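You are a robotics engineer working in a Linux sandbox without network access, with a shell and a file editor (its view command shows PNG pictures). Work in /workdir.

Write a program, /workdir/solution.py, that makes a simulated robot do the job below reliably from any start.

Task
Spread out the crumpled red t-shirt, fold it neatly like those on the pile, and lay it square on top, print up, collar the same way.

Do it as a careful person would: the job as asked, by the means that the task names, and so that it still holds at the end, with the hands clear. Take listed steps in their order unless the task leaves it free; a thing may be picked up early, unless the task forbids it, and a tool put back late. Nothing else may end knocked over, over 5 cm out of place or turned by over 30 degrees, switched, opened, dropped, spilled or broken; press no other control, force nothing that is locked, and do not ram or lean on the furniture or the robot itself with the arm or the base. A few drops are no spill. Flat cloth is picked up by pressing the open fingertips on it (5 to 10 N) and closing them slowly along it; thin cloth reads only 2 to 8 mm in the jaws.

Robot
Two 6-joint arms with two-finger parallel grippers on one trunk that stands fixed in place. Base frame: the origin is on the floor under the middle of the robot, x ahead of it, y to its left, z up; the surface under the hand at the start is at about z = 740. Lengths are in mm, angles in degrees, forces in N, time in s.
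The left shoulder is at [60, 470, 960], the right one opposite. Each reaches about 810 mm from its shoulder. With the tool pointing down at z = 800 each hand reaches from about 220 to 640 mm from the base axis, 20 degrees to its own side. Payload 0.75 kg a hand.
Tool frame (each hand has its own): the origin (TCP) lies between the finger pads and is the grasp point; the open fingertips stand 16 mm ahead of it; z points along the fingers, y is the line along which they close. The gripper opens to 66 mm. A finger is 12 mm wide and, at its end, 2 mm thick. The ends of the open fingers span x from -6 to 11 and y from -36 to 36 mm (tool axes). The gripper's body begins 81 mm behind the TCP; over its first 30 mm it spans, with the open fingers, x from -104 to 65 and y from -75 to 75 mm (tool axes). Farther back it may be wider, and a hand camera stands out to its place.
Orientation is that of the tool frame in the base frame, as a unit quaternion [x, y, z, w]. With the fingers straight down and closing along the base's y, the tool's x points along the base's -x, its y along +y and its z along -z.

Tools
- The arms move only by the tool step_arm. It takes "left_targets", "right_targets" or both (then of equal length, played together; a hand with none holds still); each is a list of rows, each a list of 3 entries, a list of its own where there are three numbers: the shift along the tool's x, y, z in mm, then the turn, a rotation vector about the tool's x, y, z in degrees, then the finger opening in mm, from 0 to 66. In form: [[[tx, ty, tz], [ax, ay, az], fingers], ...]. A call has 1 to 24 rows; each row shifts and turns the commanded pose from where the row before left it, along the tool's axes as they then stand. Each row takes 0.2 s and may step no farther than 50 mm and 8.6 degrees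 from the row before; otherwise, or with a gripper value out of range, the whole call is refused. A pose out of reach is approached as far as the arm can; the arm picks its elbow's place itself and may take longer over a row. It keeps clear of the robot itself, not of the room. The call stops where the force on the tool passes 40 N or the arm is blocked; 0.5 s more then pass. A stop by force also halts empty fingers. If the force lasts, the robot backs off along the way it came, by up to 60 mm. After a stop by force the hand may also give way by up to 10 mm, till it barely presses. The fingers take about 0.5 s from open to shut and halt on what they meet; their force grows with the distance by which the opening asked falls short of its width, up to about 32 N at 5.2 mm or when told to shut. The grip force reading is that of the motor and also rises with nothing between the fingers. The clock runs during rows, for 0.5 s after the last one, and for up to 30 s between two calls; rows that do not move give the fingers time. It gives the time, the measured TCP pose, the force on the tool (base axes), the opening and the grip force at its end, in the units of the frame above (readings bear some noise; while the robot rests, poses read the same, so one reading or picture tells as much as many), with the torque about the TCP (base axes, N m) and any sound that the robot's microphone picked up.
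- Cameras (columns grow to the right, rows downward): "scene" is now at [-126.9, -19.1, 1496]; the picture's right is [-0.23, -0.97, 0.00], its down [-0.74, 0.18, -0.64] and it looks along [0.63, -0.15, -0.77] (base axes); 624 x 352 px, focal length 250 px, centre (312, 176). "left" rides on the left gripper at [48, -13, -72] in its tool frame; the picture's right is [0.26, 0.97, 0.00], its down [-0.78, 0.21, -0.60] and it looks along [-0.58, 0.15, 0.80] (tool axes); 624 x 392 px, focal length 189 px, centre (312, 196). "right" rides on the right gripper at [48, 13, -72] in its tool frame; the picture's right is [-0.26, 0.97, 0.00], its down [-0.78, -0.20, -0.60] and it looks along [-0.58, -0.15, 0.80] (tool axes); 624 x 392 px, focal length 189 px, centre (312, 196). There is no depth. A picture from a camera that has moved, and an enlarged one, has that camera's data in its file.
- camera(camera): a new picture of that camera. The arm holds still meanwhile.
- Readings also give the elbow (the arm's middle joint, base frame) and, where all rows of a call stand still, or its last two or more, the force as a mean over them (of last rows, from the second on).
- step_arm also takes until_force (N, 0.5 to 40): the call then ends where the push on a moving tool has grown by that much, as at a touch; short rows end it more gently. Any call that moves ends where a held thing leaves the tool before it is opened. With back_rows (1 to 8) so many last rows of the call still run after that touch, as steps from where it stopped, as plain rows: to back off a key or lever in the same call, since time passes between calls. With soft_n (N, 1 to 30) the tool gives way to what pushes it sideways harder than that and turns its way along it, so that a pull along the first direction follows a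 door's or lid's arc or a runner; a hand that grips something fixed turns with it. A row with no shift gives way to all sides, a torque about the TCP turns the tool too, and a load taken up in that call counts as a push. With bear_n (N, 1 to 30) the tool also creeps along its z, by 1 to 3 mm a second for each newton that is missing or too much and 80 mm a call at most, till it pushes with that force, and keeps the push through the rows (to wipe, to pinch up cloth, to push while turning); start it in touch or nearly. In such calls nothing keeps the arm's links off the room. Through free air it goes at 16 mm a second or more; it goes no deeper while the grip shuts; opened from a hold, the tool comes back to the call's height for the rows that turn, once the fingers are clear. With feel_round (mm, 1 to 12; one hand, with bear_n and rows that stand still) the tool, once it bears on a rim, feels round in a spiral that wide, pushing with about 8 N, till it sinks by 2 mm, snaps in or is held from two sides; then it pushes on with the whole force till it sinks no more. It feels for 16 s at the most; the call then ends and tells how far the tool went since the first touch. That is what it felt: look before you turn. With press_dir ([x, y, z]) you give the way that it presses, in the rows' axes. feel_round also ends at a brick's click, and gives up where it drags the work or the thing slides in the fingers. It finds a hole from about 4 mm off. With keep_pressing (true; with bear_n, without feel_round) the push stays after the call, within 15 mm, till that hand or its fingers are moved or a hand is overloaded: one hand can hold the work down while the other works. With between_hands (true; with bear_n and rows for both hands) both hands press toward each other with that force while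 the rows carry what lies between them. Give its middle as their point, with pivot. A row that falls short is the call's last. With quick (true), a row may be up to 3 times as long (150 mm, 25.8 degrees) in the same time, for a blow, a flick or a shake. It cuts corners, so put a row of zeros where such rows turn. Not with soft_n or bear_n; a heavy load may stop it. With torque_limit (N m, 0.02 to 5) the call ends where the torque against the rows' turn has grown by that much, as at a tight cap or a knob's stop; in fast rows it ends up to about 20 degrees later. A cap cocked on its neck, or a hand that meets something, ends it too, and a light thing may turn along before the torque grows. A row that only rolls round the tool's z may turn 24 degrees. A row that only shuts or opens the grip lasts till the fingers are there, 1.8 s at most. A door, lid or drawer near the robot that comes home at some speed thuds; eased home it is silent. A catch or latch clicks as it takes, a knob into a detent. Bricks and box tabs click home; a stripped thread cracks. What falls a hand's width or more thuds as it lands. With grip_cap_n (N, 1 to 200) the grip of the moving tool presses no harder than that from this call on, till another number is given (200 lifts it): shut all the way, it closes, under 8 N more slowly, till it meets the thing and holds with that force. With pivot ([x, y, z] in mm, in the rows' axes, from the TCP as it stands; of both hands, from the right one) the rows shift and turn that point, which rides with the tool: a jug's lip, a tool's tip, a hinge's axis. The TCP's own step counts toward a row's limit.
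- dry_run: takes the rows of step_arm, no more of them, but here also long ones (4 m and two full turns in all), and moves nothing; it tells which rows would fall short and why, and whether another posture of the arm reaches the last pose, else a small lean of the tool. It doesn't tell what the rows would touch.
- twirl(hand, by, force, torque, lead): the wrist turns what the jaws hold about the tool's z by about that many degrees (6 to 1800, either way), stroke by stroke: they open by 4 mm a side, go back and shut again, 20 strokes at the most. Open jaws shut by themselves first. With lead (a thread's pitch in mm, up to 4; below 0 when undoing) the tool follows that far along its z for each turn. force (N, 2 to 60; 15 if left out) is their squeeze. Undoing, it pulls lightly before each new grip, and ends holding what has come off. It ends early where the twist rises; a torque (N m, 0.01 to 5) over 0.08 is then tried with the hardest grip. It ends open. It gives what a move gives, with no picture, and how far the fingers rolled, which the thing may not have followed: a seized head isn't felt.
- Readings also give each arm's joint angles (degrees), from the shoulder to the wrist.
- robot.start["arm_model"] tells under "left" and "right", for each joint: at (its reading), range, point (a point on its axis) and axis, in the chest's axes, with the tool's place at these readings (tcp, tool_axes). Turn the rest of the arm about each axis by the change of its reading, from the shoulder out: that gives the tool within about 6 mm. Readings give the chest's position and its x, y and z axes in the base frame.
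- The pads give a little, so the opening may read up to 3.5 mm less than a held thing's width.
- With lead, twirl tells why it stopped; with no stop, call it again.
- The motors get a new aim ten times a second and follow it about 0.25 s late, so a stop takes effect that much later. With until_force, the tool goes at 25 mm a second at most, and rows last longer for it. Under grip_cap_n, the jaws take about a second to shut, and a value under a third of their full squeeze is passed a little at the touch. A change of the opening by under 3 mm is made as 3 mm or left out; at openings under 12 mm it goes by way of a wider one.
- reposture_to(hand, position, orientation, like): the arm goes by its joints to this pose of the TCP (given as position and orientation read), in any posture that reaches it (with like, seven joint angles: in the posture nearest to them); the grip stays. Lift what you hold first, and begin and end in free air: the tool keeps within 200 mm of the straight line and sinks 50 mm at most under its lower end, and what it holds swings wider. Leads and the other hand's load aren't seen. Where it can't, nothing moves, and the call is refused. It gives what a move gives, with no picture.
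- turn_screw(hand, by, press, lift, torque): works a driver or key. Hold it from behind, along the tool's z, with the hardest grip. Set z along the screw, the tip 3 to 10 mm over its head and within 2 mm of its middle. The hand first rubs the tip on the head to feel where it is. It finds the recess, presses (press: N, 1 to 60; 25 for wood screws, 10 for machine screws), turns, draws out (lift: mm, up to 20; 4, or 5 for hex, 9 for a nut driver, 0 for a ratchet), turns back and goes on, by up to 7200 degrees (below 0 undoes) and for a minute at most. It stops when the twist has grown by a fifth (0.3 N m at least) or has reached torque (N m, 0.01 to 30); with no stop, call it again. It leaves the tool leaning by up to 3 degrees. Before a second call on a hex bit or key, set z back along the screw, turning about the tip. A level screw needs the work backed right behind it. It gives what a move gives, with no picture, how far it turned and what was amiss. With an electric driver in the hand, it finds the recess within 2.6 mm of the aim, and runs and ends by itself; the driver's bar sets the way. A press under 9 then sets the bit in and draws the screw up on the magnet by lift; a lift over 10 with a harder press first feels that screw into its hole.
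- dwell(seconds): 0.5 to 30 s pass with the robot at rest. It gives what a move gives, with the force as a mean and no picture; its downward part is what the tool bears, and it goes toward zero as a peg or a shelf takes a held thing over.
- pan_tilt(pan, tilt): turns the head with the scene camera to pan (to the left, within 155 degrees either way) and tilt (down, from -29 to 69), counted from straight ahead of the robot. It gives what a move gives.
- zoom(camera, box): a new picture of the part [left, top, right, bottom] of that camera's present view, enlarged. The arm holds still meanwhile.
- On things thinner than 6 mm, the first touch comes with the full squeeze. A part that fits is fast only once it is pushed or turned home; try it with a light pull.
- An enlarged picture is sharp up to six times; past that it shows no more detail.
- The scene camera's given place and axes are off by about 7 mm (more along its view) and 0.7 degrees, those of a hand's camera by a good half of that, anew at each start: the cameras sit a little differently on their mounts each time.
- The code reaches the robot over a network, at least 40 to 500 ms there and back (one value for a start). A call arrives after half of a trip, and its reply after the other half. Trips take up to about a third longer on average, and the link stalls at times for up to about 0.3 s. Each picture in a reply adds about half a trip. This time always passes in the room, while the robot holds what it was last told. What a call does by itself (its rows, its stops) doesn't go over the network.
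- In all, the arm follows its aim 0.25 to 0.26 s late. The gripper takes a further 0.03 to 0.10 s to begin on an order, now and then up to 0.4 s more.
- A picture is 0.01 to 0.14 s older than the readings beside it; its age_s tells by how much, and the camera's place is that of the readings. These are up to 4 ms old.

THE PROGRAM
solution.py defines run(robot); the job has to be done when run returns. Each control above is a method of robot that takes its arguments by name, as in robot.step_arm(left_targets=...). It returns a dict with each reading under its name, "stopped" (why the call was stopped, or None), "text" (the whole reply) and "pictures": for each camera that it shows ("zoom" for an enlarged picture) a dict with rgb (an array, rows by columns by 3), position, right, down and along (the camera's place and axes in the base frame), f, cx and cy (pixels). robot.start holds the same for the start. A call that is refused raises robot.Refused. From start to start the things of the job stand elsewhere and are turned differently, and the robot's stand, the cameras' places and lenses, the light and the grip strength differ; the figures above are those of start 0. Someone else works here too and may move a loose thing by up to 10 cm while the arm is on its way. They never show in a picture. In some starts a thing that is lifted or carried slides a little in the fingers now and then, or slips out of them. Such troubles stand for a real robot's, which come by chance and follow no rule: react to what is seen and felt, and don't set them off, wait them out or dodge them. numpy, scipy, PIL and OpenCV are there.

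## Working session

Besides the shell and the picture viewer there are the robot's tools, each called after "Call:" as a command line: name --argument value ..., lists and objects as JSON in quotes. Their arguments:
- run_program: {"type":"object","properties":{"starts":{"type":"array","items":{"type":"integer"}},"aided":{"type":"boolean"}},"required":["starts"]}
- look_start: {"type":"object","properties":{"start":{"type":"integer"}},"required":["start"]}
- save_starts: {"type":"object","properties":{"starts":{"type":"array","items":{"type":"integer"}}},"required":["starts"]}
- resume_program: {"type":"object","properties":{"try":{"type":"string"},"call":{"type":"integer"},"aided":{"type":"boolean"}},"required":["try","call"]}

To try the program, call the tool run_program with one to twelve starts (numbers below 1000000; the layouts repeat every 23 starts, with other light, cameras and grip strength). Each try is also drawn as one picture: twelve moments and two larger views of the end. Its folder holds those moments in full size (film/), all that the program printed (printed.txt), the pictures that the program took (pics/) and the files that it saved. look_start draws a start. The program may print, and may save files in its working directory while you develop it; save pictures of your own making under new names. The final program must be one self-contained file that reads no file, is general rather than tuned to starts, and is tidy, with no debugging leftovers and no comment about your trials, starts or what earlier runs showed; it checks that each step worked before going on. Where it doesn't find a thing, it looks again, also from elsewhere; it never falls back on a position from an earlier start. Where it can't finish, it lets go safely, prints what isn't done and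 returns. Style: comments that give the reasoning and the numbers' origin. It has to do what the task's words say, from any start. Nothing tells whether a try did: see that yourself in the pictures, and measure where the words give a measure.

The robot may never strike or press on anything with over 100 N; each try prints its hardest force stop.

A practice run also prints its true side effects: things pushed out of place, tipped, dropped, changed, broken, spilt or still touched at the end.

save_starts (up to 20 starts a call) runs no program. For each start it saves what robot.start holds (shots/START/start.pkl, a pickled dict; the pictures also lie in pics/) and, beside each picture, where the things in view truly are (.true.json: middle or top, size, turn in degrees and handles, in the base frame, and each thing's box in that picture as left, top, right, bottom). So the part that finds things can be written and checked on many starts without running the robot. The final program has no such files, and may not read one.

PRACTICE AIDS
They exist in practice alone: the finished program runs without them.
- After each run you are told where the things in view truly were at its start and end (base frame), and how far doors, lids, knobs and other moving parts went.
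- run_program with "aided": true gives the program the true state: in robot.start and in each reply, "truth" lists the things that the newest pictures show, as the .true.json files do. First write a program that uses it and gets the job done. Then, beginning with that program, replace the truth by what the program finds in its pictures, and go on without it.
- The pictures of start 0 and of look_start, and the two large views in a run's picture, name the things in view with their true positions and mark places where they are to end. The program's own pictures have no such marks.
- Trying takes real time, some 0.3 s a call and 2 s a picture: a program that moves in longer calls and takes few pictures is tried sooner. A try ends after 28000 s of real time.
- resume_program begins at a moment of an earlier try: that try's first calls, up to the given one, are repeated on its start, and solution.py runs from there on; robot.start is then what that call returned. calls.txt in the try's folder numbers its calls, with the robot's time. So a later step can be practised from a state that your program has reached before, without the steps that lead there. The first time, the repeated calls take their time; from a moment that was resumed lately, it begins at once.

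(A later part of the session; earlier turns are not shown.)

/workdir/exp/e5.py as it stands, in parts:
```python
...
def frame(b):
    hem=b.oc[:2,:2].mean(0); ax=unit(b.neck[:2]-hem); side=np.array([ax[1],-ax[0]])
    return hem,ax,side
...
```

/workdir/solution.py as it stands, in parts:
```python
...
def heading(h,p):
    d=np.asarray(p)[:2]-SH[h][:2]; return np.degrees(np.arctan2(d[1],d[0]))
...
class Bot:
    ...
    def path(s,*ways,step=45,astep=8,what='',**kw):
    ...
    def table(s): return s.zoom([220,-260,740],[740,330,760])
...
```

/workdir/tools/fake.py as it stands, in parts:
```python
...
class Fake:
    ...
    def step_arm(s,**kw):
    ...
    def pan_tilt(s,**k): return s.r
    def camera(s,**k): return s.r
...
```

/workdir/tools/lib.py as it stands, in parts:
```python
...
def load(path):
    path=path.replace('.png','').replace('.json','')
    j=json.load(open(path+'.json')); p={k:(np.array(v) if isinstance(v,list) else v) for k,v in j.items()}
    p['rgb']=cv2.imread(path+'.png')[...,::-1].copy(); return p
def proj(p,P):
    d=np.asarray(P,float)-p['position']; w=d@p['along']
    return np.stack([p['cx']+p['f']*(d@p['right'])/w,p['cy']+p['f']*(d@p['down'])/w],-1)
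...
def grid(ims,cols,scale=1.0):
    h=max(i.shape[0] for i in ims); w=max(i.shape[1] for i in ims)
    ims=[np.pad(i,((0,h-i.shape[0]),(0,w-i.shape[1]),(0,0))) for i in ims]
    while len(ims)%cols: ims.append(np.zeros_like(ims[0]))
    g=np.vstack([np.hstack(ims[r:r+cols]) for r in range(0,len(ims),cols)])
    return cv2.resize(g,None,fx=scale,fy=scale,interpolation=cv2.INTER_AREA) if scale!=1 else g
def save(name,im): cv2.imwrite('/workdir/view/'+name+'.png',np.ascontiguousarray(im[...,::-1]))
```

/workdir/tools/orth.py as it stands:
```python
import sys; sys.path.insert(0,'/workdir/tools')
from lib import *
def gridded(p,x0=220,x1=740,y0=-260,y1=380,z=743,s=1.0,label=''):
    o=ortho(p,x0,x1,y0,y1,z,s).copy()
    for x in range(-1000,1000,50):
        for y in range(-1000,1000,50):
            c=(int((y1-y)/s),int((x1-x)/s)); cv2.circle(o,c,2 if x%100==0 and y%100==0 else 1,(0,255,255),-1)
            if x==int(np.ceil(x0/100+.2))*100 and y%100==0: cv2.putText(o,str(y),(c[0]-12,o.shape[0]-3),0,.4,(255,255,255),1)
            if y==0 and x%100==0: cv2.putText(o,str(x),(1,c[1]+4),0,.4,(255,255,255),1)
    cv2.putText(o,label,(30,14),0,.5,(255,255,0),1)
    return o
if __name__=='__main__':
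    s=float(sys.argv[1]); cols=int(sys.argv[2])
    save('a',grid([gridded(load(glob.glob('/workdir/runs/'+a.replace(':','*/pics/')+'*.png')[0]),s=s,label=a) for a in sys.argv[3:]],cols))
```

```bash
cd /workdir && python - <<'E'
import pickle,json
s=pickle.load(open('shots/0/start.pkl','rb'))
print(s.keys()); print(json.dumps(s['arm_model']['right'])[:1500])
E
python tools/orth.py 1.3 3 010_start0:004 010_start1:004 010_start2:004 010_start0:025 010_start1:026 010_start3:025
```

```text
dict_keys(['stopped', 'text', 'clock', 'left_position', 'left_orientation', 'left_contact_force', 'left_wrist_torque', 'left_finger_gap', 'left_grip_force', 'left_joint angles', 'left_elbow', 'right_position', 'right_orientation', 'right_contact_force', 'right_wrist_torque', 'right_finger_gap', 'right_grip_force', 'right_joint angles', 'right_elbow', 'chest position', 'chest axes', 'head pan, tilt', 'pictures', 'arm_model'])
{"at": [51.62, 15.3, 0.0, 75.65, -0.02, 89.81, 51.53], "range": [[-175.0, 175.0], [-104.0, 70.0], [0.0, 0.0], [2.0, 178.0], [-175.0, 175.0], [-105.0, 126.0], [-175.0, 175.0]], "point": [[60.0, -470.0, -48.0], [60.0, -470.0, 0.0], [60.0, -470.0, 0.0], [144.8, -362.9, 273.7], [269.0, -206.2, 270.3], [331.0, -127.8, 268.7], [330.2, -128.9, 163.9]], "axis": [[0.0, 0.0, 1.0], [-0.7839, 0.6208, 0.0], [0.0, 0.0, 0.0], [-0.7839, 0.6208, 0.0], [0.6208, 0.7838, -0.0166], [-0.7839, 0.6208, -0.0004], [-0.0079, -0.0107, -0.9999]], "slides": [false, false, false, false, false, false, false], "tcp": [329.5, -129.9, 69.0], "tool_axes": [[-1.0, -0.0007, 0.0072], [-0.0008, 0.9999, -0.0107], [-0.0072, -0.0107, -0.9999]]}
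```

View /workdir/view/a.png

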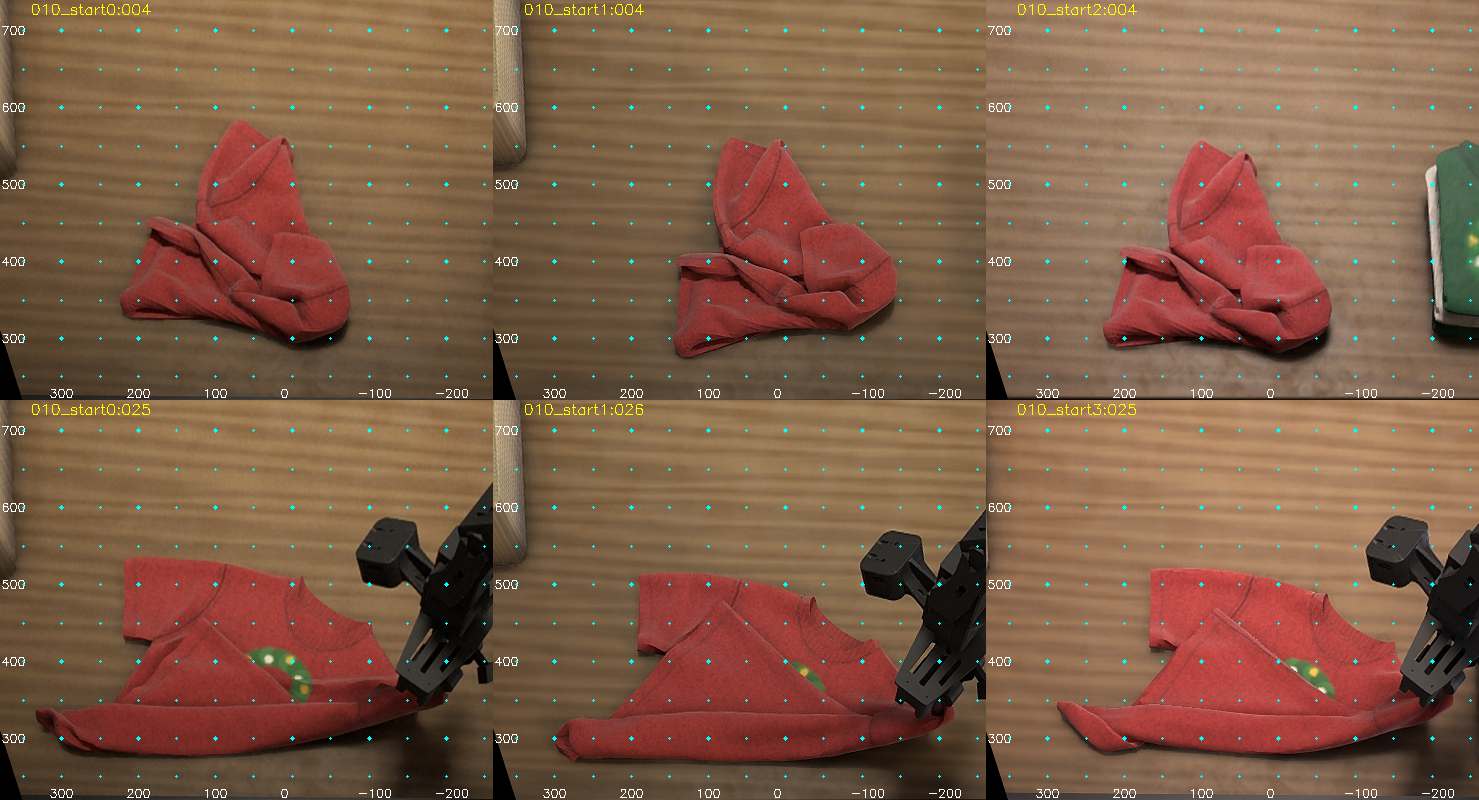

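```bash
mkdir -p /workdir/src && cd /workdir && cat > src/a_motion.py <<'E'
from collections import namedtuple

import cv2
import numpy as np
from scipy import ndimage, optimize
from scipy.spatial.transform import Rotation as Rot

LEFT, RIGHT = 'left', 'right'
HANDS = (LEFT, RIGHT)
SIDE = {LEFT: 1, RIGHT: -1}          # sign of y on each hand's own side
OTHER = {LEFT: RIGHT, RIGHT: LEFT}
SHOULDER = {hand: np.array([60., 470 * SIDE[hand], 960]) for hand in HANDS}
TABLE = 740.
TIP = np.array([3., 0, 15])          # middle of the fingertips, in the tool frame
DOWN = Rot.from_quat([0, 1, 0, 0])   # fingers down, closing along the base's y


class Setback(Exception):
    """A step did not work out; the job goes on from what is then seen."""


def vec(*parts):
    return np.hstack(parts).astype(float)


def unit(v):
    return v / np.linalg.norm(v)


def direction(degrees):
    return np.array([np.cos(np.radians(degrees)), np.sin(np.radians(degrees))])


def bearing(v):
    return np.degrees(np.arctan2(v[1], v[0]))


def wrap(degrees, period=360):
    return (degrees + period / 2) % period - period / 2


# ---------------------------------------------------------------- the arms

def radial(hand, point):
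    """Heading from the hand's shoulder to a point."""
    return bearing(np.asarray(point)[:2] - SHOULDER[hand][:2])


def attitude(yaw, lean=0, toward=None):
    """Fingers down and closing across the heading yaw, then leant so that they point toward a heading."""
    axis = vec(direction((yaw if toward is None else toward) - 90), 0)
    return Rot.from_rotvec(axis * np.radians(lean)) * Rot.from_euler('z', yaw, degrees=True) * DOWN


def spare_reach(hand, tip, rot):
    """Reach left over at a pose, in mm.

    From the arm model: upper arm 306, forearm 300, wrist to TCP 200. The shoulder stops with the
    elbow 302 out and 46 up, so below that only the forearm reaches on.
    """
    wrist = tip - rot.apply(TIP + [0, 0, 200]) - SHOULDER[hand]
    out = np.hypot(wrist[0], wrist[1])
    if wrist[2] > 90:
        return 603 - np.hypot(out, wrist[2])
    return 300 - np.hypot(max(out - 302, 0), wrist[2] - 46)


Goal = namedtuple('Goal', 'tip rot gap', defaults=(None, None, None))   # None: as before


def in_air(hand, tip, yaw=None, gap=None, lean=0):
    """A goal that leans outward just as far as the reach asks; leaning in the arm's plane spares the wrist."""
    tip = vec(tip)
    out = radial(hand, tip)
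    # The gripper's body (65 mm to the side, 97 mm behind the tips) must stay 15 mm over the table.
    steepest = np.interp(tip[2] - TABLE, [0, 30, 70], [46, 55, 76])
    leans = np.arange(min(lean, steepest), steepest + 1, 2)
    rots = [attitude(out if yaw is None else yaw, each, out) for each in leans]
    spare = np.array([spare_reach(hand, tip, rot) for rot in rots])
    return Goal(tip, rots[np.argmax(np.minimum(spare, 20))], gap)


def on_table(hand, tip, yaw=None, lean=0):
    """(yaw, lean) that puts both fingertips on a point, as near the wished yaw as reach allows; else None."""
    out = radial(hand, tip)
    yaw = out if yaw is None else out + wrap(yaw - out, 180)
    for turned in np.linspace(yaw, out, 10):
        for leant in range(lean, 45, 2):
            if spare_reach(hand, tip, attitude(turned, leant)) > 10:
                return turned, leant
    return None


class Arms:
    """Moves the fingertips along straight lines between goals given in the base frame."""

    def __init__(self, robot):
        self.robot = robot
        self.reading = robot.start
        self.asked = {}
        for hand in HANDS:
            gripping = self.reading[hand + '_grip_force'] > 3
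            self.asked[hand] = Goal(self.tip(hand), self.rot(hand), 0 if gripping else min(self.gap(hand), 66))

    def rot(self, hand):
        return Rot.from_quat(self.reading[hand + '_orientation'])

    def tip(self, hand):
        return vec(self.reading[hand + '_position']) + self.rot(hand).apply(TIP)

    def gap(self, hand):
        return self.reading[hand + '_finger_gap']

    def lag(self, hand):
        """How far the soft joints leave the fingertips from where they were sent."""
        return self.tip(hand) - self.asked[hand].tip

    def holds(self, hand):
        """Empty jaws read 0; the shirt's two layers read a good 2 mm."""
        return self.asked[hand].gap == 0 and self.gap(hand) > 0.8

    def move(self, *ways, step=45):
        """Pass through the ways, each a dict of hand: Goal, in rows of at most step mm and 7.5 degrees."""
        hands = [hand for hand in HANDS if any(hand in way for way in ways)]
        track = [{hand: self.asked[hand] for hand in hands}]
        for way in ways:
            begin = track[-1]
            end = {hand: Goal(*(old if new is None else new for new, old in zip(way.get(hand, Goal()), begin[hand])))
                   for hand in hands}
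            shift = {hand: end[hand].tip - begin[hand].tip for hand in hands}
            turn = {hand: (begin[hand].rot.inv() * end[hand].rot).as_rotvec() for hand in hands}
            count = int(np.ceil(max(max(np.linalg.norm(shift[hand]) / step,
                                        np.degrees(np.linalg.norm(turn[hand])) / 7.5, 1) for hand in hands)))
            for part in np.arange(1, count + 1) / count:
                track.append({hand: Goal(begin[hand].tip + part * shift[hand],
                                         begin[hand].rot * Rot.from_rotvec(part * turn[hand]), end[hand].gap)
                              for hand in hands})
        for first in range(0, len(track) - 1, 24):
            self.play(track[first:first + 25])

    def play(self, track):
        """One call of step_arm from the first pose of the track to its last."""
        rows = {}
        for hand in track[0]:
            poses = [(goal.tip - goal.rot.apply(TIP), goal.rot, goal.gap) for goal in (each[hand] for each in track)]
            rows[hand + '_targets'] = [
                [rot0.inv().apply(place - place0).tolist(), (rot0.inv() * rot).as_rotvec(degrees=True).tolist(), float(gap)]
                for (place0, rot0, _), (place, rot, gap) in zip(poses, poses[1:])]
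        self.reading = self.robot.step_arm(**rows)
        self.asked.update(track[-1])
        strayed = any(np.linalg.norm(self.lag(hand)) > 50 for hand in track[0])
        if self.reading['stopped'] or 'out of reach' in self.reading['text'] or strayed:
            # The call ended early for both hands, so later rows start from where they stand.
            for hand in track[0]:
                nearest = min(track[1:], key=lambda each: np.linalg.norm(each[hand].tip - self.tip(hand)))
                self.asked[hand] = Goal(self.tip(hand), self.rot(hand), nearest[hand].gap)
            raise Setback('a move ended early: %s' % (self.reading['stopped'] or 'out of reach'))

    @staticmethod
    def aside(hand):
        """Beside the work and out of the scene camera's way."""
        return Goal(vec(300, 470 * SIDE[hand], 980), attitude(0), 40)
E
cat > src/dev_log.py <<'E'


# ---- dev logging
import time as _time, pickle as _pickle, os as _os
_T=[_time.time()]
def LOG(*a):
    with open('log.txt','a') as f: print(*a,file=f)
class Spy:
    def __init__(s,robot): s.r=robot; s.start=robot.start; s.Refused=robot.Refused; s.n=0; s.truth(robot.start)
    def truth(s,r):
        for t in r.get('truth') or []:
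            if 'own_corners' in t: s.shirt=t; LOG('     truth',np.array(t['own_corners']).astype(int).tolist(),'neck',np.array(t['neck']).astype(int).tolist(),'open',t['lies_open'],'top',t['top_z'],'corners',np.array(t['corners']).astype(int).tolist())
            if t['name']=='folded green t-shirt' and t['centre'][2]>785: s.pile=t
    def __getattr__(s,name):
        def call(**kw):
            import sys
            r=getattr(s.r,name)(**kw); s.n+=1
            fr=sys._getframe(1); who=[]
            while fr and len(who)<2:
                if fr.f_code.co_name not in('play','move','run','<module>'): who.append(fr.f_code.co_name)
                fr=fr.f_back
            line=f"{s.n} t={r['clock']} real={_time.time()-_T[0]:.0f} {name} {'<'.join(who)}"; _T[0]=_time.time()
            if name=='step_arm':
                for h in HANDS:
                    if h+'_targets' in kw:
                        tip=np.array(r[h+'_position'])+Rot.from_quat(r[h+'_orientation']).apply(TIP)
                        line+=f" | {h[0]} {tip.round().astype(int).tolist()} F{np.round(r[h+'_contact_force']).astype(int).tolist()} gap {r[h+'_finger_gap']}/{r[h+'_grip_force']:.0f}"
                extra=[l for l in r['text'].split('\n') if not l.startswith(('left_','right_','chest','head','clock','left joints','right joints'))]
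                if extra or r['stopped']: line+=f"\n    !! {r['stopped']} {extra}"
            LOG(line); s.truth(r); return r
        return call
E
cat > exp/c1.py <<'E'
def run(robot):
    robot=Spy(robot); a=Arms(robot); out=[]
    robot.pan_tilt(pan=0,tilt=45)
    a.move({h:a.aside(h) for h in HANDS})
    view=robot.camera(camera='scene')['pictures']['scene']
    def zoom(lo,hi):
        P=np.array([[x,y,z] for x in (lo[0],hi[0]) for y in (lo[1],hi[1]) for z in (lo[2],hi[2])],float)
        d=P-view['position']; w=d@view['along']; u=np.stack([view['cx']+view['f']*(d@view['right'])/w,view['cy']+view['f']*(d@view['down'])/w],-1)
        p=np.clip(u.min(0),0,[623,351]); q=np.clip(u.max(0),1,[624,352])
        return robot.zoom(camera='scene',box=[int(p[0]),int(p[1]),int(q[0]),int(q[1])])['pictures']['zoom']
    def shot(tag,hs=()):
        out.append((tag,zoom([230,-380,740],[720,330,780]),{h:(a.tip(h),a.rot(h).as_quat(),a.asked[h].tip) for h in hs}))
    shot('bg')
    out.append(('pile',zoom([200,-520,740],[600,-160,800]),{}))
    for x,y,yaw,lean in [(330,130,None,30),(560,130,None,30),(600,80,-60,42),(300,80,-90,32),(450,60,-70,25),(450,220,0,10)]:
        a.move({h:Goal(vec(x,y*SIDE[h],880),attitude(radial(h,[x,y*SIDE[h]]) if yaw is None else yaw*SIDE[h],lean),0) for h in HANDS},{h:Goal(vec(x,y*SIDE[h],825)) for h in HANDS})
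        shot('tip',HANDS)
        a.move({h:Goal(vec(x,y*SIDE[h],880)) for h in HANDS})
    a.move({RIGHT:Goal(vec(330,-330,900),attitude(40,25)),LEFT:a.aside(LEFT)},{RIGHT:Goal(vec(330,-330,840))}); shot('tip',[RIGHT])
    _pickle.dump(out,open('cal.pkl','wb'))
E
cat src/a_motion.py src/dev_log.py exp/c1.py > solution.py && python - <<'E'
import sys; sys.path.insert(0,'/workdir')
import solution as s, numpy as np
print(s.attitude(30,20).apply([0,0,1]), s.attitude(0,20,90).apply([0,0,1]), s.in_air('left',[690,100,1150]).rot.apply([0,0,1]), s.on_table('right',s.vec(560,0,740),0))
E
```

```text
[ 0.29619813  0.17101007 -0.93969262] [ 0.          0.34202014 -0.93969262] [ 0.82888237 -0.48680393 -0.27563736] (np.float64(9.606340057770204), 44)
```

Call:
run_program --starts '[0,4,9,21]' --aided true

```text
start 0: the program crashed; ended at 4 s after 3 calls; force stops 0; side effects: none; picture: runs/012_start0/film.png
truly, at the start (base frame, mm): small red t-shirt middle [394.0, 42.0, 753.0], its own corners (two of the hem, then the upper outer ends) [[438.0, 176.0, 757.0], [318.0, 35.0, 741.0], [571.0, 74.0, 744.0], [424.0, 3.0, 756.0]], the middle of its top edge [422.0, 15.0, 750.0], 35% lying open; folded green t-shirt middle [370.0, -381.0, 792.0], turned -90.0 degrees; folded cream t-shirt middle [378.0, -375.0, 771.0], turned -89.0 degrees; folded green t-shirt middle [370.0, -383.0, 750.0], turned -91.0 degrees
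truly, at the end (base frame, mm): small red t-shirt middle [394.0, 42.0, 753.0], its own corners (two of the hem, then the upper outer ends) [[438.0, 176.0, 757.0], [318.0, 35.0, 741.0], [571.0, 74.0, 744.0], [424.0, 3.0, 756.0]], the middle of its top edge [422.0, 15.0, 750.0], 35% lying open; folded green t-shirt middle [370.0, -381.0, 792.0], turned -90.0 degrees; folded cream t-shirt middle [378.0, -375.0, 771.0], turned -89.0 degrees; folded green t-shirt middle [370.0, -383.0, 750.0], turned -91.0 degrees; low laundry basket middle [640.0, 470.0, 777.0], turned -87.0 degrees
Traceback (most recent call last):
  File "solution.py", line 198, in run
    view=robot.camera(camera='scene')['pictures']['scene']
         ~~~~~~~~~~~~^^^^^^^^^^^^^^^^
  File "solution.py", line 184, in call
    line=f"{s.n} t={r['clock']} real={_time.time()-_T[0]:.0f} {name} {'<'.join(who)}"; _T[0]=_time.time()
                    ~^^^^^^^^^
KeyError: 'clock'

start 4: the program crashed; ended at 4 s after 3 calls; force stops 0; side effects: none; picture: runs/012_start4/film.png
truly, at the start (base frame, mm): small red t-shirt middle [407.0, 172.0, 753.0], its own corners (two of the hem, then the upper outer ends) [[501.0, 277.0, 757.0], [335.0, 197.0, 741.0], [582.0, 128.0, 744.0], [418.0, 124.0, 756.0]], the middle of its top edge [422.0, 135.0, 750.0], 35% lying open; folded green t-shirt middle [420.0, -281.0, 792.0], turned -90.0 degrees; folded cream t-shirt middle [428.0, -275.0, 771.0], turned -89.0 degrees; folded green t-shirt middle [420.0, -283.0, 750.0], turned -91.0 degrees
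truly, at the end (base frame, mm): small red t-shirt middle [407.0, 172.0, 753.0], its own corners (two of the hem, then the upper outer ends) [[501.0, 277.0, 757.0], [335.0, 197.0, 741.0], [582.0, 128.0, 744.0], [418.0, 124.0, 756.0]], the middle of its top edge [422.0, 135.0, 750.0], 35% lying open; folded green t-shirt middle [420.0, -281.0, 792.0], turned -90.0 degrees; folded cream t-shirt middle [428.0, -275.0, 771.0], turned -89.0 degrees; folded green t-shirt middle [420.0, -283.0, 750.0], turned -91.0 degrees
Traceback (most recent call last):
  File "solution.py", line 198, in run
    view=robot.camera(camera='scene')['pictures']['scene']
         ~~~~~~~~~~~~^^^^^^^^^^^^^^^^
  File "solution.py", line 184, in call
    line=f"{s.n} t={r['clock']} real={_time.time()-_T[0]:.0f} {name} {'<'.join(who)}"; _T[0]=_time.time()
                    ~^^^^^^^^^
KeyError: 'clock'

start 9: the program crashed; ended at 4 s after 3 calls; force stops 0; side effects: none; picture: runs/012_start9/film.png
truly, at the start (base frame, mm): small red t-shirt middle [398.0, 82.0, 753.0], its own corners (two of the hem, then the upper outer ends) [[429.0, 219.0, 757.0], [323.0, 69.0, 741.0], [571.0, 129.0, 744.0], [430.0, 46.0, 756.0]], the middle of its top edge [428.0, 57.0, 750.0], 34% lying open; folded green t-shirt middle [420.0, -331.0, 792.0], turned -90.0 degrees; folded cream t-shirt middle [428.0, -325.0, 771.0], turned -89.0 degrees; folded green t-shirt middle [420.0, -333.0, 750.0], turned -91.0 degrees
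truly, at the end (base frame, mm): small red t-shirt middle [398.0, 82.0, 753.0], its own corners (two of the hem, then the upper outer ends) [[429.0, 219.0, 757.0], [323.0, 69.0, 741.0], [571.0, 129.0, 744.0], [430.0, 46.0, 756.0]], the middle of its top edge [428.0, 57.0, 750.0], 34% lying open; folded green t-shirt middle [420.0, -331.0, 792.0], turned -90.0 degrees; folded cream t-shirt middle [428.0, -325.0, 771.0], turned -89.0 degrees; folded green t-shirt middle [420.0, -333.0, 750.0], turned -91.0 degrees
Traceback (most recent call last):
  File "solution.py", line 198, in run
    view=robot.camera(camera='scene')['pictures']['scene']
         ~~~~~~~~~~~~^^^^^^^^^^^^^^^^
  File "solution.py", line 184, in call
    line=f"{s.n} t={r['clock']} real={_time.time()-_T[0]:.0f} {name} {'<'.join(who)}"; _T[0]=_time.time()
                    ~^^^^^^^^^
KeyError: 'clock'

start 21: the program crashed; ended at 4 s after 3 calls; force stops 0; side effects: none; picture: runs/012_start21/film.png
truly, at the start (base frame, mm): small red t-shirt middle [321.0, -49.0, 753.0], its own corners (two of the hem, then the upper outer ends) [[361.0, 87.0, 757.0], [245.0, -58.0, 741.0], [497.0, -13.0, 744.0], [351.0, -87.0, 756.0]], the middle of its top edge [350.0, -75.0, 750.0], 34% lying open; folded green t-shirt middle [370.0, -381.0, 792.0], turned -90.0 degrees; folded cream t-shirt middle [378.0, -375.0, 771.0], turned -89.0 degrees; folded green t-shirt middle [370.0, -383.0, 750.0], turned -91.0 degrees
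truly, at the end (base frame, mm): small red t-shirt middle [321.0, -49.0, 753.0], its own corners (two of the hem, then the upper outer ends) [[361.0, 87.0, 757.0], [245.0, -58.0, 741.0], [497.0, -13.0, 744.0], [351.0, -87.0, 756.0]], the middle of its top edge [350.0, -75.0, 750.0], 34% lying open; folded green t-shirt middle [370.0, -381.0, 792.0], turned -90.0 degrees; folded cream t-shirt middle [378.0, -375.0, 771.0], turned -89.0 degrees; folded green t-shirt middle [370.0, -383.0, 750.0], turned -91.0 degrees; low laundry basket middle [640.0, 470.0, 777.0], turned -87.0 degrees
Traceback (most recent call last):
  File "solution.py", line 198, in run
    view=robot.camera(camera='scene')['pictures']['scene']
         ~~~~~~~~~~~~^^^^^^^^^^^^^^^^
  File "solution.py", line 184, in call
    line=f"{s.n} t={r['clock']} real={_time.time()-_T[0]:.0f} {name} {'<'.join(who)}"; _T[0]=_time.time()
                    ~^^^^^^^^^
KeyError: 'clock'
```

```bash
cd /workdir && sed -i "s/t={r\['clock'\]}/t={r.get('clock','')}/" src/dev_log.py && cat src/a_motion.py src/dev_log.py exp/c1.py > solution.py && cat > tools/fake.py <<'E'
import sys,pickle,json,numpy as np,os
sys.path.insert(0,'/workdir')
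from scipy.spatial.transform import Rotation as Rot
import solution
class Refused(Exception): pass
class Fake:
    Refused=Refused
    def __init__(s,i):
        s.start=pickle.load(open(f'/workdir/shots/{i}/start.pkl','rb')); s.r=dict(s.start); s.k=0
    def step_arm(s,**kw):
        s.r=dict(s.r)
        for h in ('left','right'):
            for t,a,g in kw.get(h+'_targets',[]):
                assert np.linalg.norm(t)<=50 and np.linalg.norm(a)<=8.6,(t,a)
                R=Rot.from_quat(s.r[h+'_orientation']); s.r[h+'_position']=(np.array(s.r[h+'_position'])+R.apply(t)).tolist(); R=R*Rot.from_rotvec(a,degrees=True); s.r[h+'_orientation']=R.as_quat().tolist(); s.r[h+'_finger_gap']=max(g,2.3)
                sp=solution.spare_reach(h,np.array(s.r[h+'_position'])+R.apply(solution.TIP),R)
                if sp<3: print('reach',h,np.round(s.r[h+'_position']),round(sp))
        s.r['clock']=round(s.r['clock']+.7+.2*max(len(v) for k,v in kw.items() if 'targets' in k),1)
        return s.r
    def pan_tilt(s,**k): return s.r
    def camera(s,**k): return {'pictures':s.start['pictures']}
    def zoom(s,**k): return {'pictures':{'zoom':s.start['pictures']['scene']}}
os.makedirs('/tmp/fake',exist_ok=True); os.chdir('/tmp/fake'); open('log.txt','w')
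solution.run(Fake(int(sys.argv[1])))
E
python tools/fake.py 0; tail -3 /tmp/fake/log.txt
```

```text
23 t=23.3 real=0 step_arm  | l [450, 220, 880] F[0, 0, 0] gap 2.3/0 | r [450, -220, 880] F[0, 1, 0] gap 2.3/0
24 t=25.8 real=0 step_arm  | l [300, 470, 980] F[0, 0, 0] gap 40.0/0 | r [330, -330, 840] F[0, 1, 0] gap 2.3/0
25 t= real=0 zoom zoom<shot
```

Call:
run_program --starts '[0,4,9,21]'

```text
start 0: the program ran to its end; ended at 31 s after 25 calls; force stops 0; side effects: none; picture: runs/013_start0/film.png
truly, at the start (base frame, mm): small red t-shirt middle [394.0, 42.0, 753.0], its own corners (two of the hem, then the upper outer ends) [[438.0, 176.0, 757.0], [318.0, 35.0, 741.0], [571.0, 74.0, 744.0], [424.0, 3.0, 756.0]], the middle of its top edge [422.0, 15.0, 750.0], 35% lying open; folded green t-shirt middle [370.0, -381.0, 792.0], turned -90.0 degrees; folded cream t-shirt middle [378.0, -375.0, 771.0], turned -89.0 degrees; folded green t-shirt middle [370.0, -383.0, 750.0], turned -91.0 degrees
truly, at the end (base frame, mm): small red t-shirt middle [394.0, 42.0, 753.0], its own corners (two of the hem, then the upper outer ends) [[438.0, 176.0, 757.0], [318.0, 35.0, 741.0], [571.0, 74.0, 744.0], [424.0, 3.0, 756.0]], the middle of its top edge [422.0, 15.0, 750.0], 35% lying open; folded green t-shirt middle [370.0, -381.0, 792.0], turned -90.0 degrees; folded cream t-shirt middle [378.0, -375.0, 771.0], turned -89.0 degrees; folded green t-shirt middle [370.0, -383.0, 750.0], turned -91.0 degrees; low laundry basket middle [640.0, 470.0, 777.0], turned -87.0 degrees

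start 4: the program ran to its end; ended at 27 s after 25 calls; force stops 0; side effects: none; picture: runs/013_start4/film.png
truly, at the start (base frame, mm): small red t-shirt middle [407.0, 172.0, 753.0], its own corners (two of the hem, then the upper outer ends) [[501.0, 277.0, 757.0], [335.0, 197.0, 741.0], [582.0, 128.0, 744.0], [418.0, 124.0, 756.0]], the middle of its top edge [422.0, 135.0, 750.0], 35% lying open; folded green t-shirt middle [420.0, -281.0, 792.0], turned -90.0 degrees; folded cream t-shirt middle [428.0, -275.0, 771.0], turned -89.0 degrees; folded green t-shirt middle [420.0, -283.0, 750.0], turned -91.0 degrees
truly, at the end (base frame, mm): small red t-shirt middle [407.0, 172.0, 753.0], its own corners (two of the hem, then the upper outer ends) [[501.0, 277.0, 757.0], [335.0, 197.0, 741.0], [582.0, 128.0, 744.0], [418.0, 124.0, 756.0]], the middle of its top edge [422.0, 135.0, 750.0], 35% lying open; folded green t-shirt middle [420.0, -281.0, 792.0], turned -90.0 degrees; folded cream t-shirt middle [428.0, -275.0, 771.0], turned -89.0 degrees; folded green t-shirt middle [420.0, -283.0, 750.0], turned -91.0 degrees

start 9: the program ran to its end; ended at 29 s after 25 calls; force stops 0; side effects: none; picture: runs/013_start9/film.png
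truly, at the start (base frame, mm): small red t-shirt middle [398.0, 82.0, 753.0], its own corners (two of the hem, then the upper outer ends) [[429.0, 219.0, 757.0], [323.0, 69.0, 741.0], [571.0, 129.0, 744.0], [430.0, 46.0, 756.0]], the middle of its top edge [428.0, 57.0, 750.0], 34% lying open; folded green t-shirt middle [420.0, -331.0, 792.0], turned -90.0 degrees; folded cream t-shirt middle [428.0, -325.0, 771.0], turned -89.0 degrees; folded green t-shirt middle [420.0, -333.0, 750.0], turned -91.0 degrees
truly, at the end (base frame, mm): small red t-shirt middle [398.0, 82.0, 753.0], its own corners (two of the hem, then the upper outer ends) [[429.0, 219.0, 757.0], [323.0, 69.0, 741.0], [571.0, 129.0, 744.0], [430.0, 46.0, 756.0]], the middle of its top edge [428.0, 57.0, 750.0], 34% lying open; folded green t-shirt middle [420.0, -331.0, 792.0], turned -90.0 degrees; folded cream t-shirt middle [428.0, -325.0, 771.0], turned -89.0 degrees; folded green t-shirt middle [420.0, -333.0, 750.0], turned -91.0 degrees

start 21: the program ran to its end; ended at 28 s after 25 calls; force stops 0; side effects: none; picture: runs/013_start21/film.png
truly, at the start (base frame, mm): small red t-shirt middle [321.0, -49.0, 753.0], its own corners (two of the hem, then the upper outer ends) [[361.0, 87.0, 757.0], [245.0, -58.0, 741.0], [497.0, -13.0, 744.0], [351.0, -87.0, 756.0]], the middle of its top edge [350.0, -75.0, 750.0], 34% lying open; folded green t-shirt middle [370.0, -381.0, 792.0], turned -90.0 degrees; folded cream t-shirt middle [378.0, -375.0, 771.0], turned -89.0 degrees; folded green t-shirt middle [370.0, -383.0, 750.0], turned -91.0 degrees
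truly, at the end (base frame, mm): small red t-shirt middle [321.0, -49.0, 753.0], its own corners (two of the hem, then the upper outer ends) [[361.0, 87.0, 757.0], [245.0, -58.0, 741.0], [497.0, -13.0, 744.0], [351.0, -87.0, 756.0]], the middle of its top edge [350.0, -75.0, 750.0], 34% lying open; folded green t-shirt middle [370.0, -381.0, 792.0], turned -90.0 degrees; folded cream t-shirt middle [378.0, -375.0, 771.0], turned -89.0 degrees; folded green t-shirt middle [370.0, -383.0, 750.0], turned -91.0 degrees; low laundry basket middle [640.0, 470.0, 777.0], turned -87.0 degrees
```

```bash
cd /workdir && python - <<'E'
import sys,pickle; sys.path.insert(0,'tools')
from lib import *
ims=[]
for st in (0,4,9,21):
    out=pickle.load(open(f'runs/013_start{st}/cal.pkl','rb'))
    for h in ('left','right'):
        row=[]
        for tag,p,d in out[2:]:
            if h not in d: row.append(np.zeros((180,180,3),np.uint8)); continue
            u=proj(p,d[h][0]); c=u.astype(int)
            im=np.pad(p['rgb'],((60,60),(60,60),(0,0)))[c[1]+30:c[1]+90,c[0]+30:c[0]+90]
            im=cv2.resize(im,None,fx=3,fy=3,interpolation=cv2.INTER_CUBIC); im=np.clip(255*(im/255.)**.7,0,255).astype(np.uint8)
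            cv2.circle(im,tuple(((u-c+30)*3).astype(int).tolist()),3,(0,255,255),-1); row.append(im)
        ims+=row
save('a',grid(ims,7,.8))
save('b',grid([pickle.load(open(f'runs/013_start{st}/cal.pkl','rb'))[k][1]['rgb'] for st in (0,4,9,21) for k in (1,2,4)],3,.8))
E
```

```text
(no output)
```

View /workdir/view/a.png

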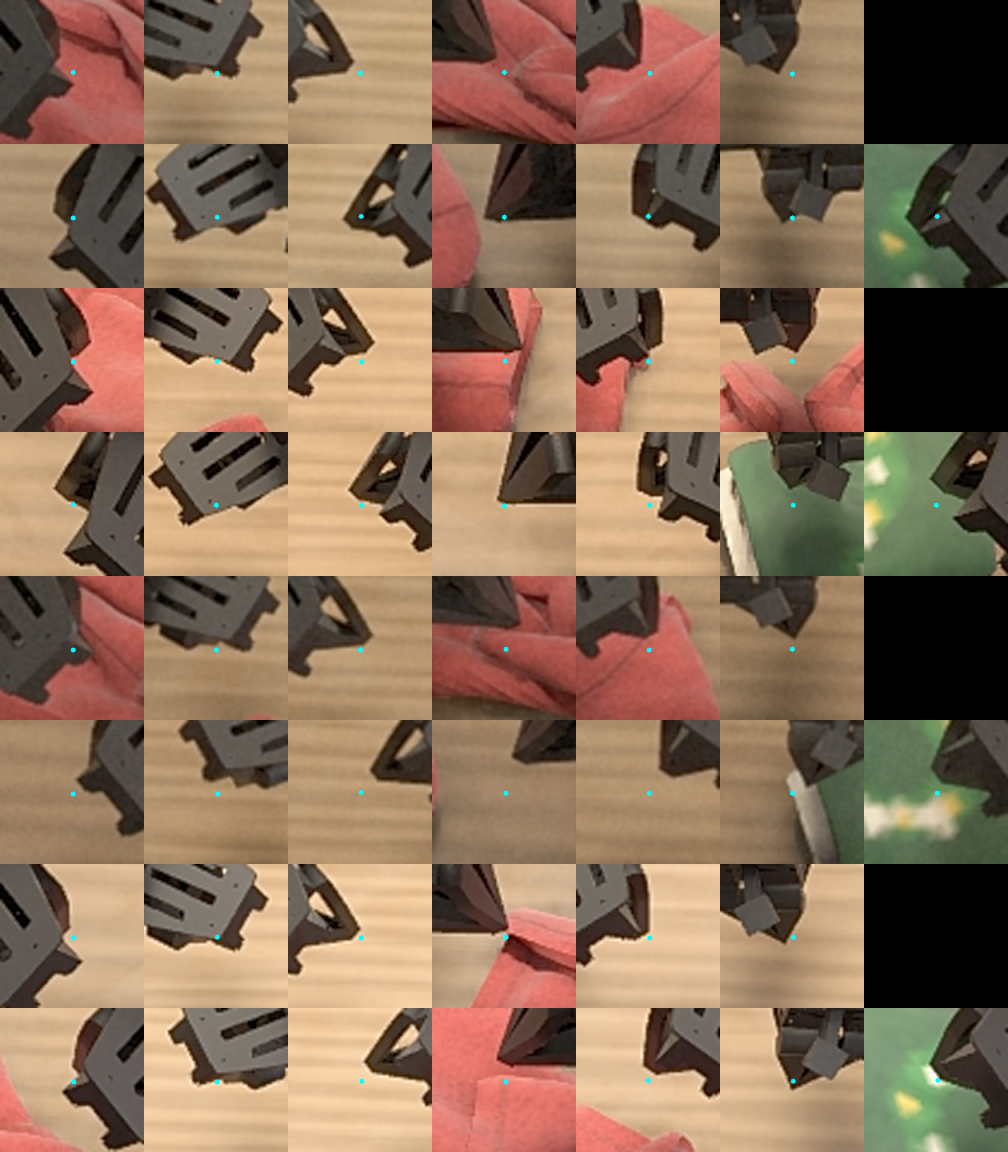

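View /workdir/view/b.png

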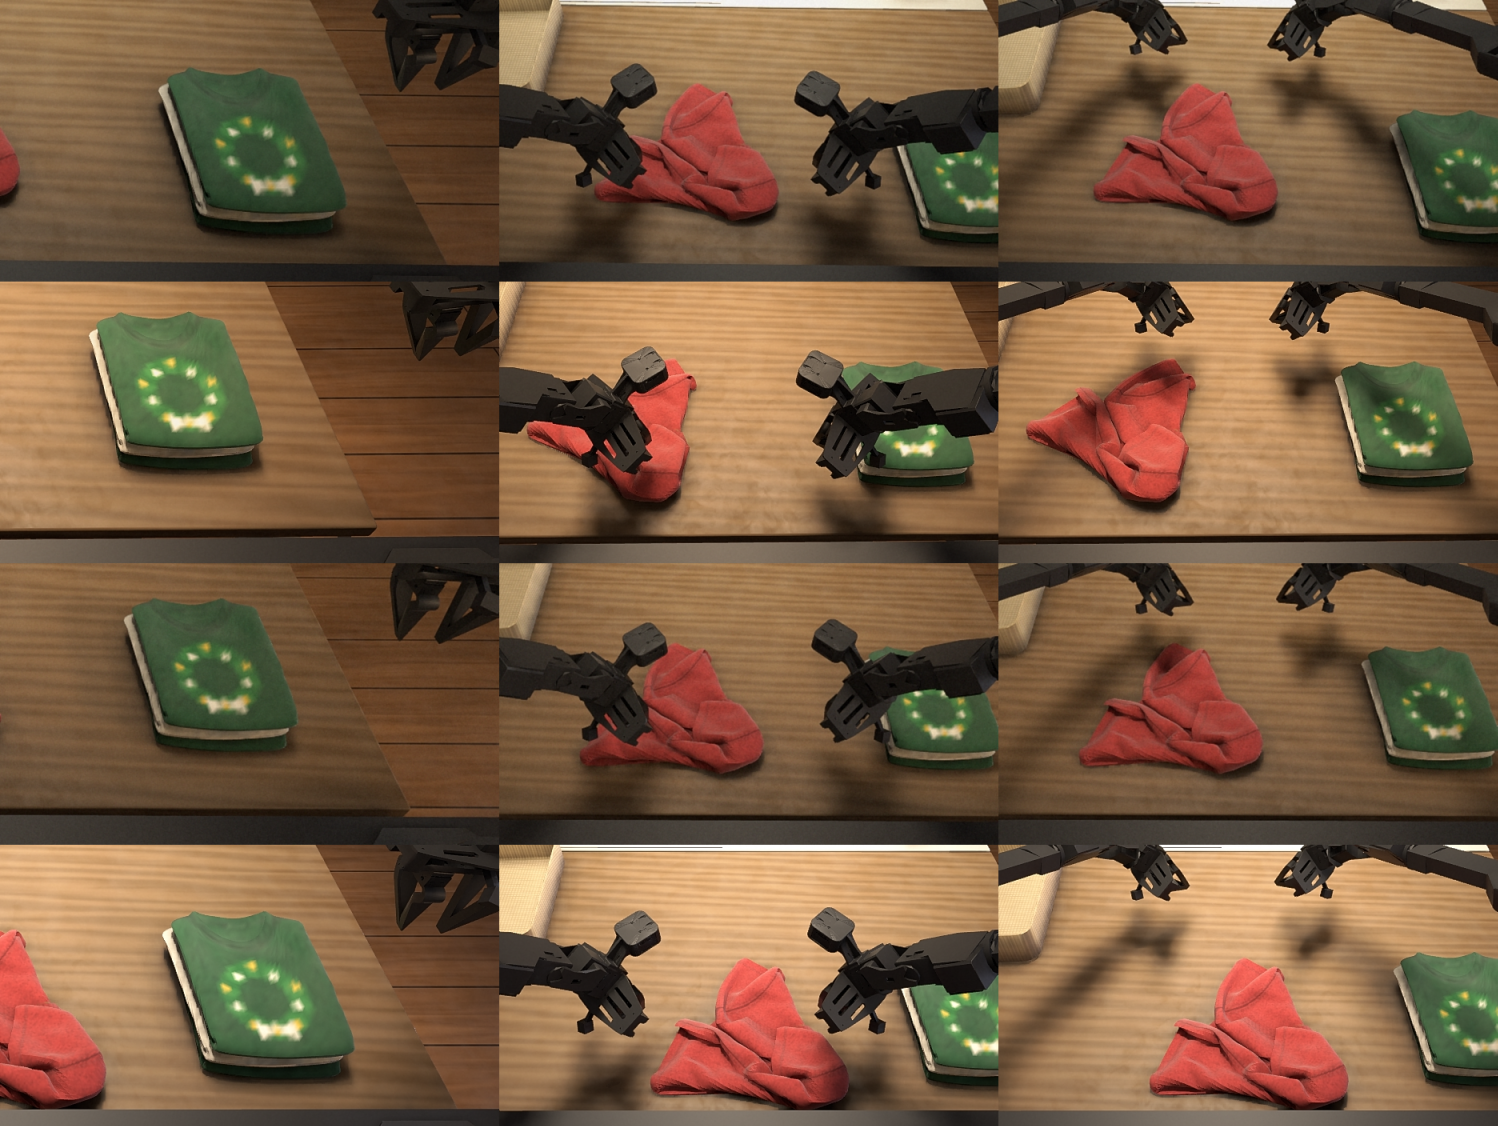

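```bash
cd /workdir && python - <<'E'
import sys,re; sys.path.insert(0,'tools')
from lib import *
from orth import gridded
ims=[]
for d in sorted(glob.glob('runs/010_start*')):
    fs=sorted(glob.glob(d+'/pics/*zoom.png')); t=open(d+'/printed.txt').read()
    m=re.search(r'trail.*\n\s+pic \d+ (\[\[.*?\]\])',t); oc=np.array(eval(m.group(1)))
    o=gridded(load(fs[2]),x0=240,x1=620,y0=-100,y1=300,s=.8,label=d[5:])
    for k,c in enumerate(oc): cv2.putText(o,str(k),(int((300-c[1])/.8)-4,int((620-c[0])/.8)+4),0,.5,(255,255,255),2)
    ims.append(o)
save('a',grid(ims,3))
E
```

```text
(no output)
```

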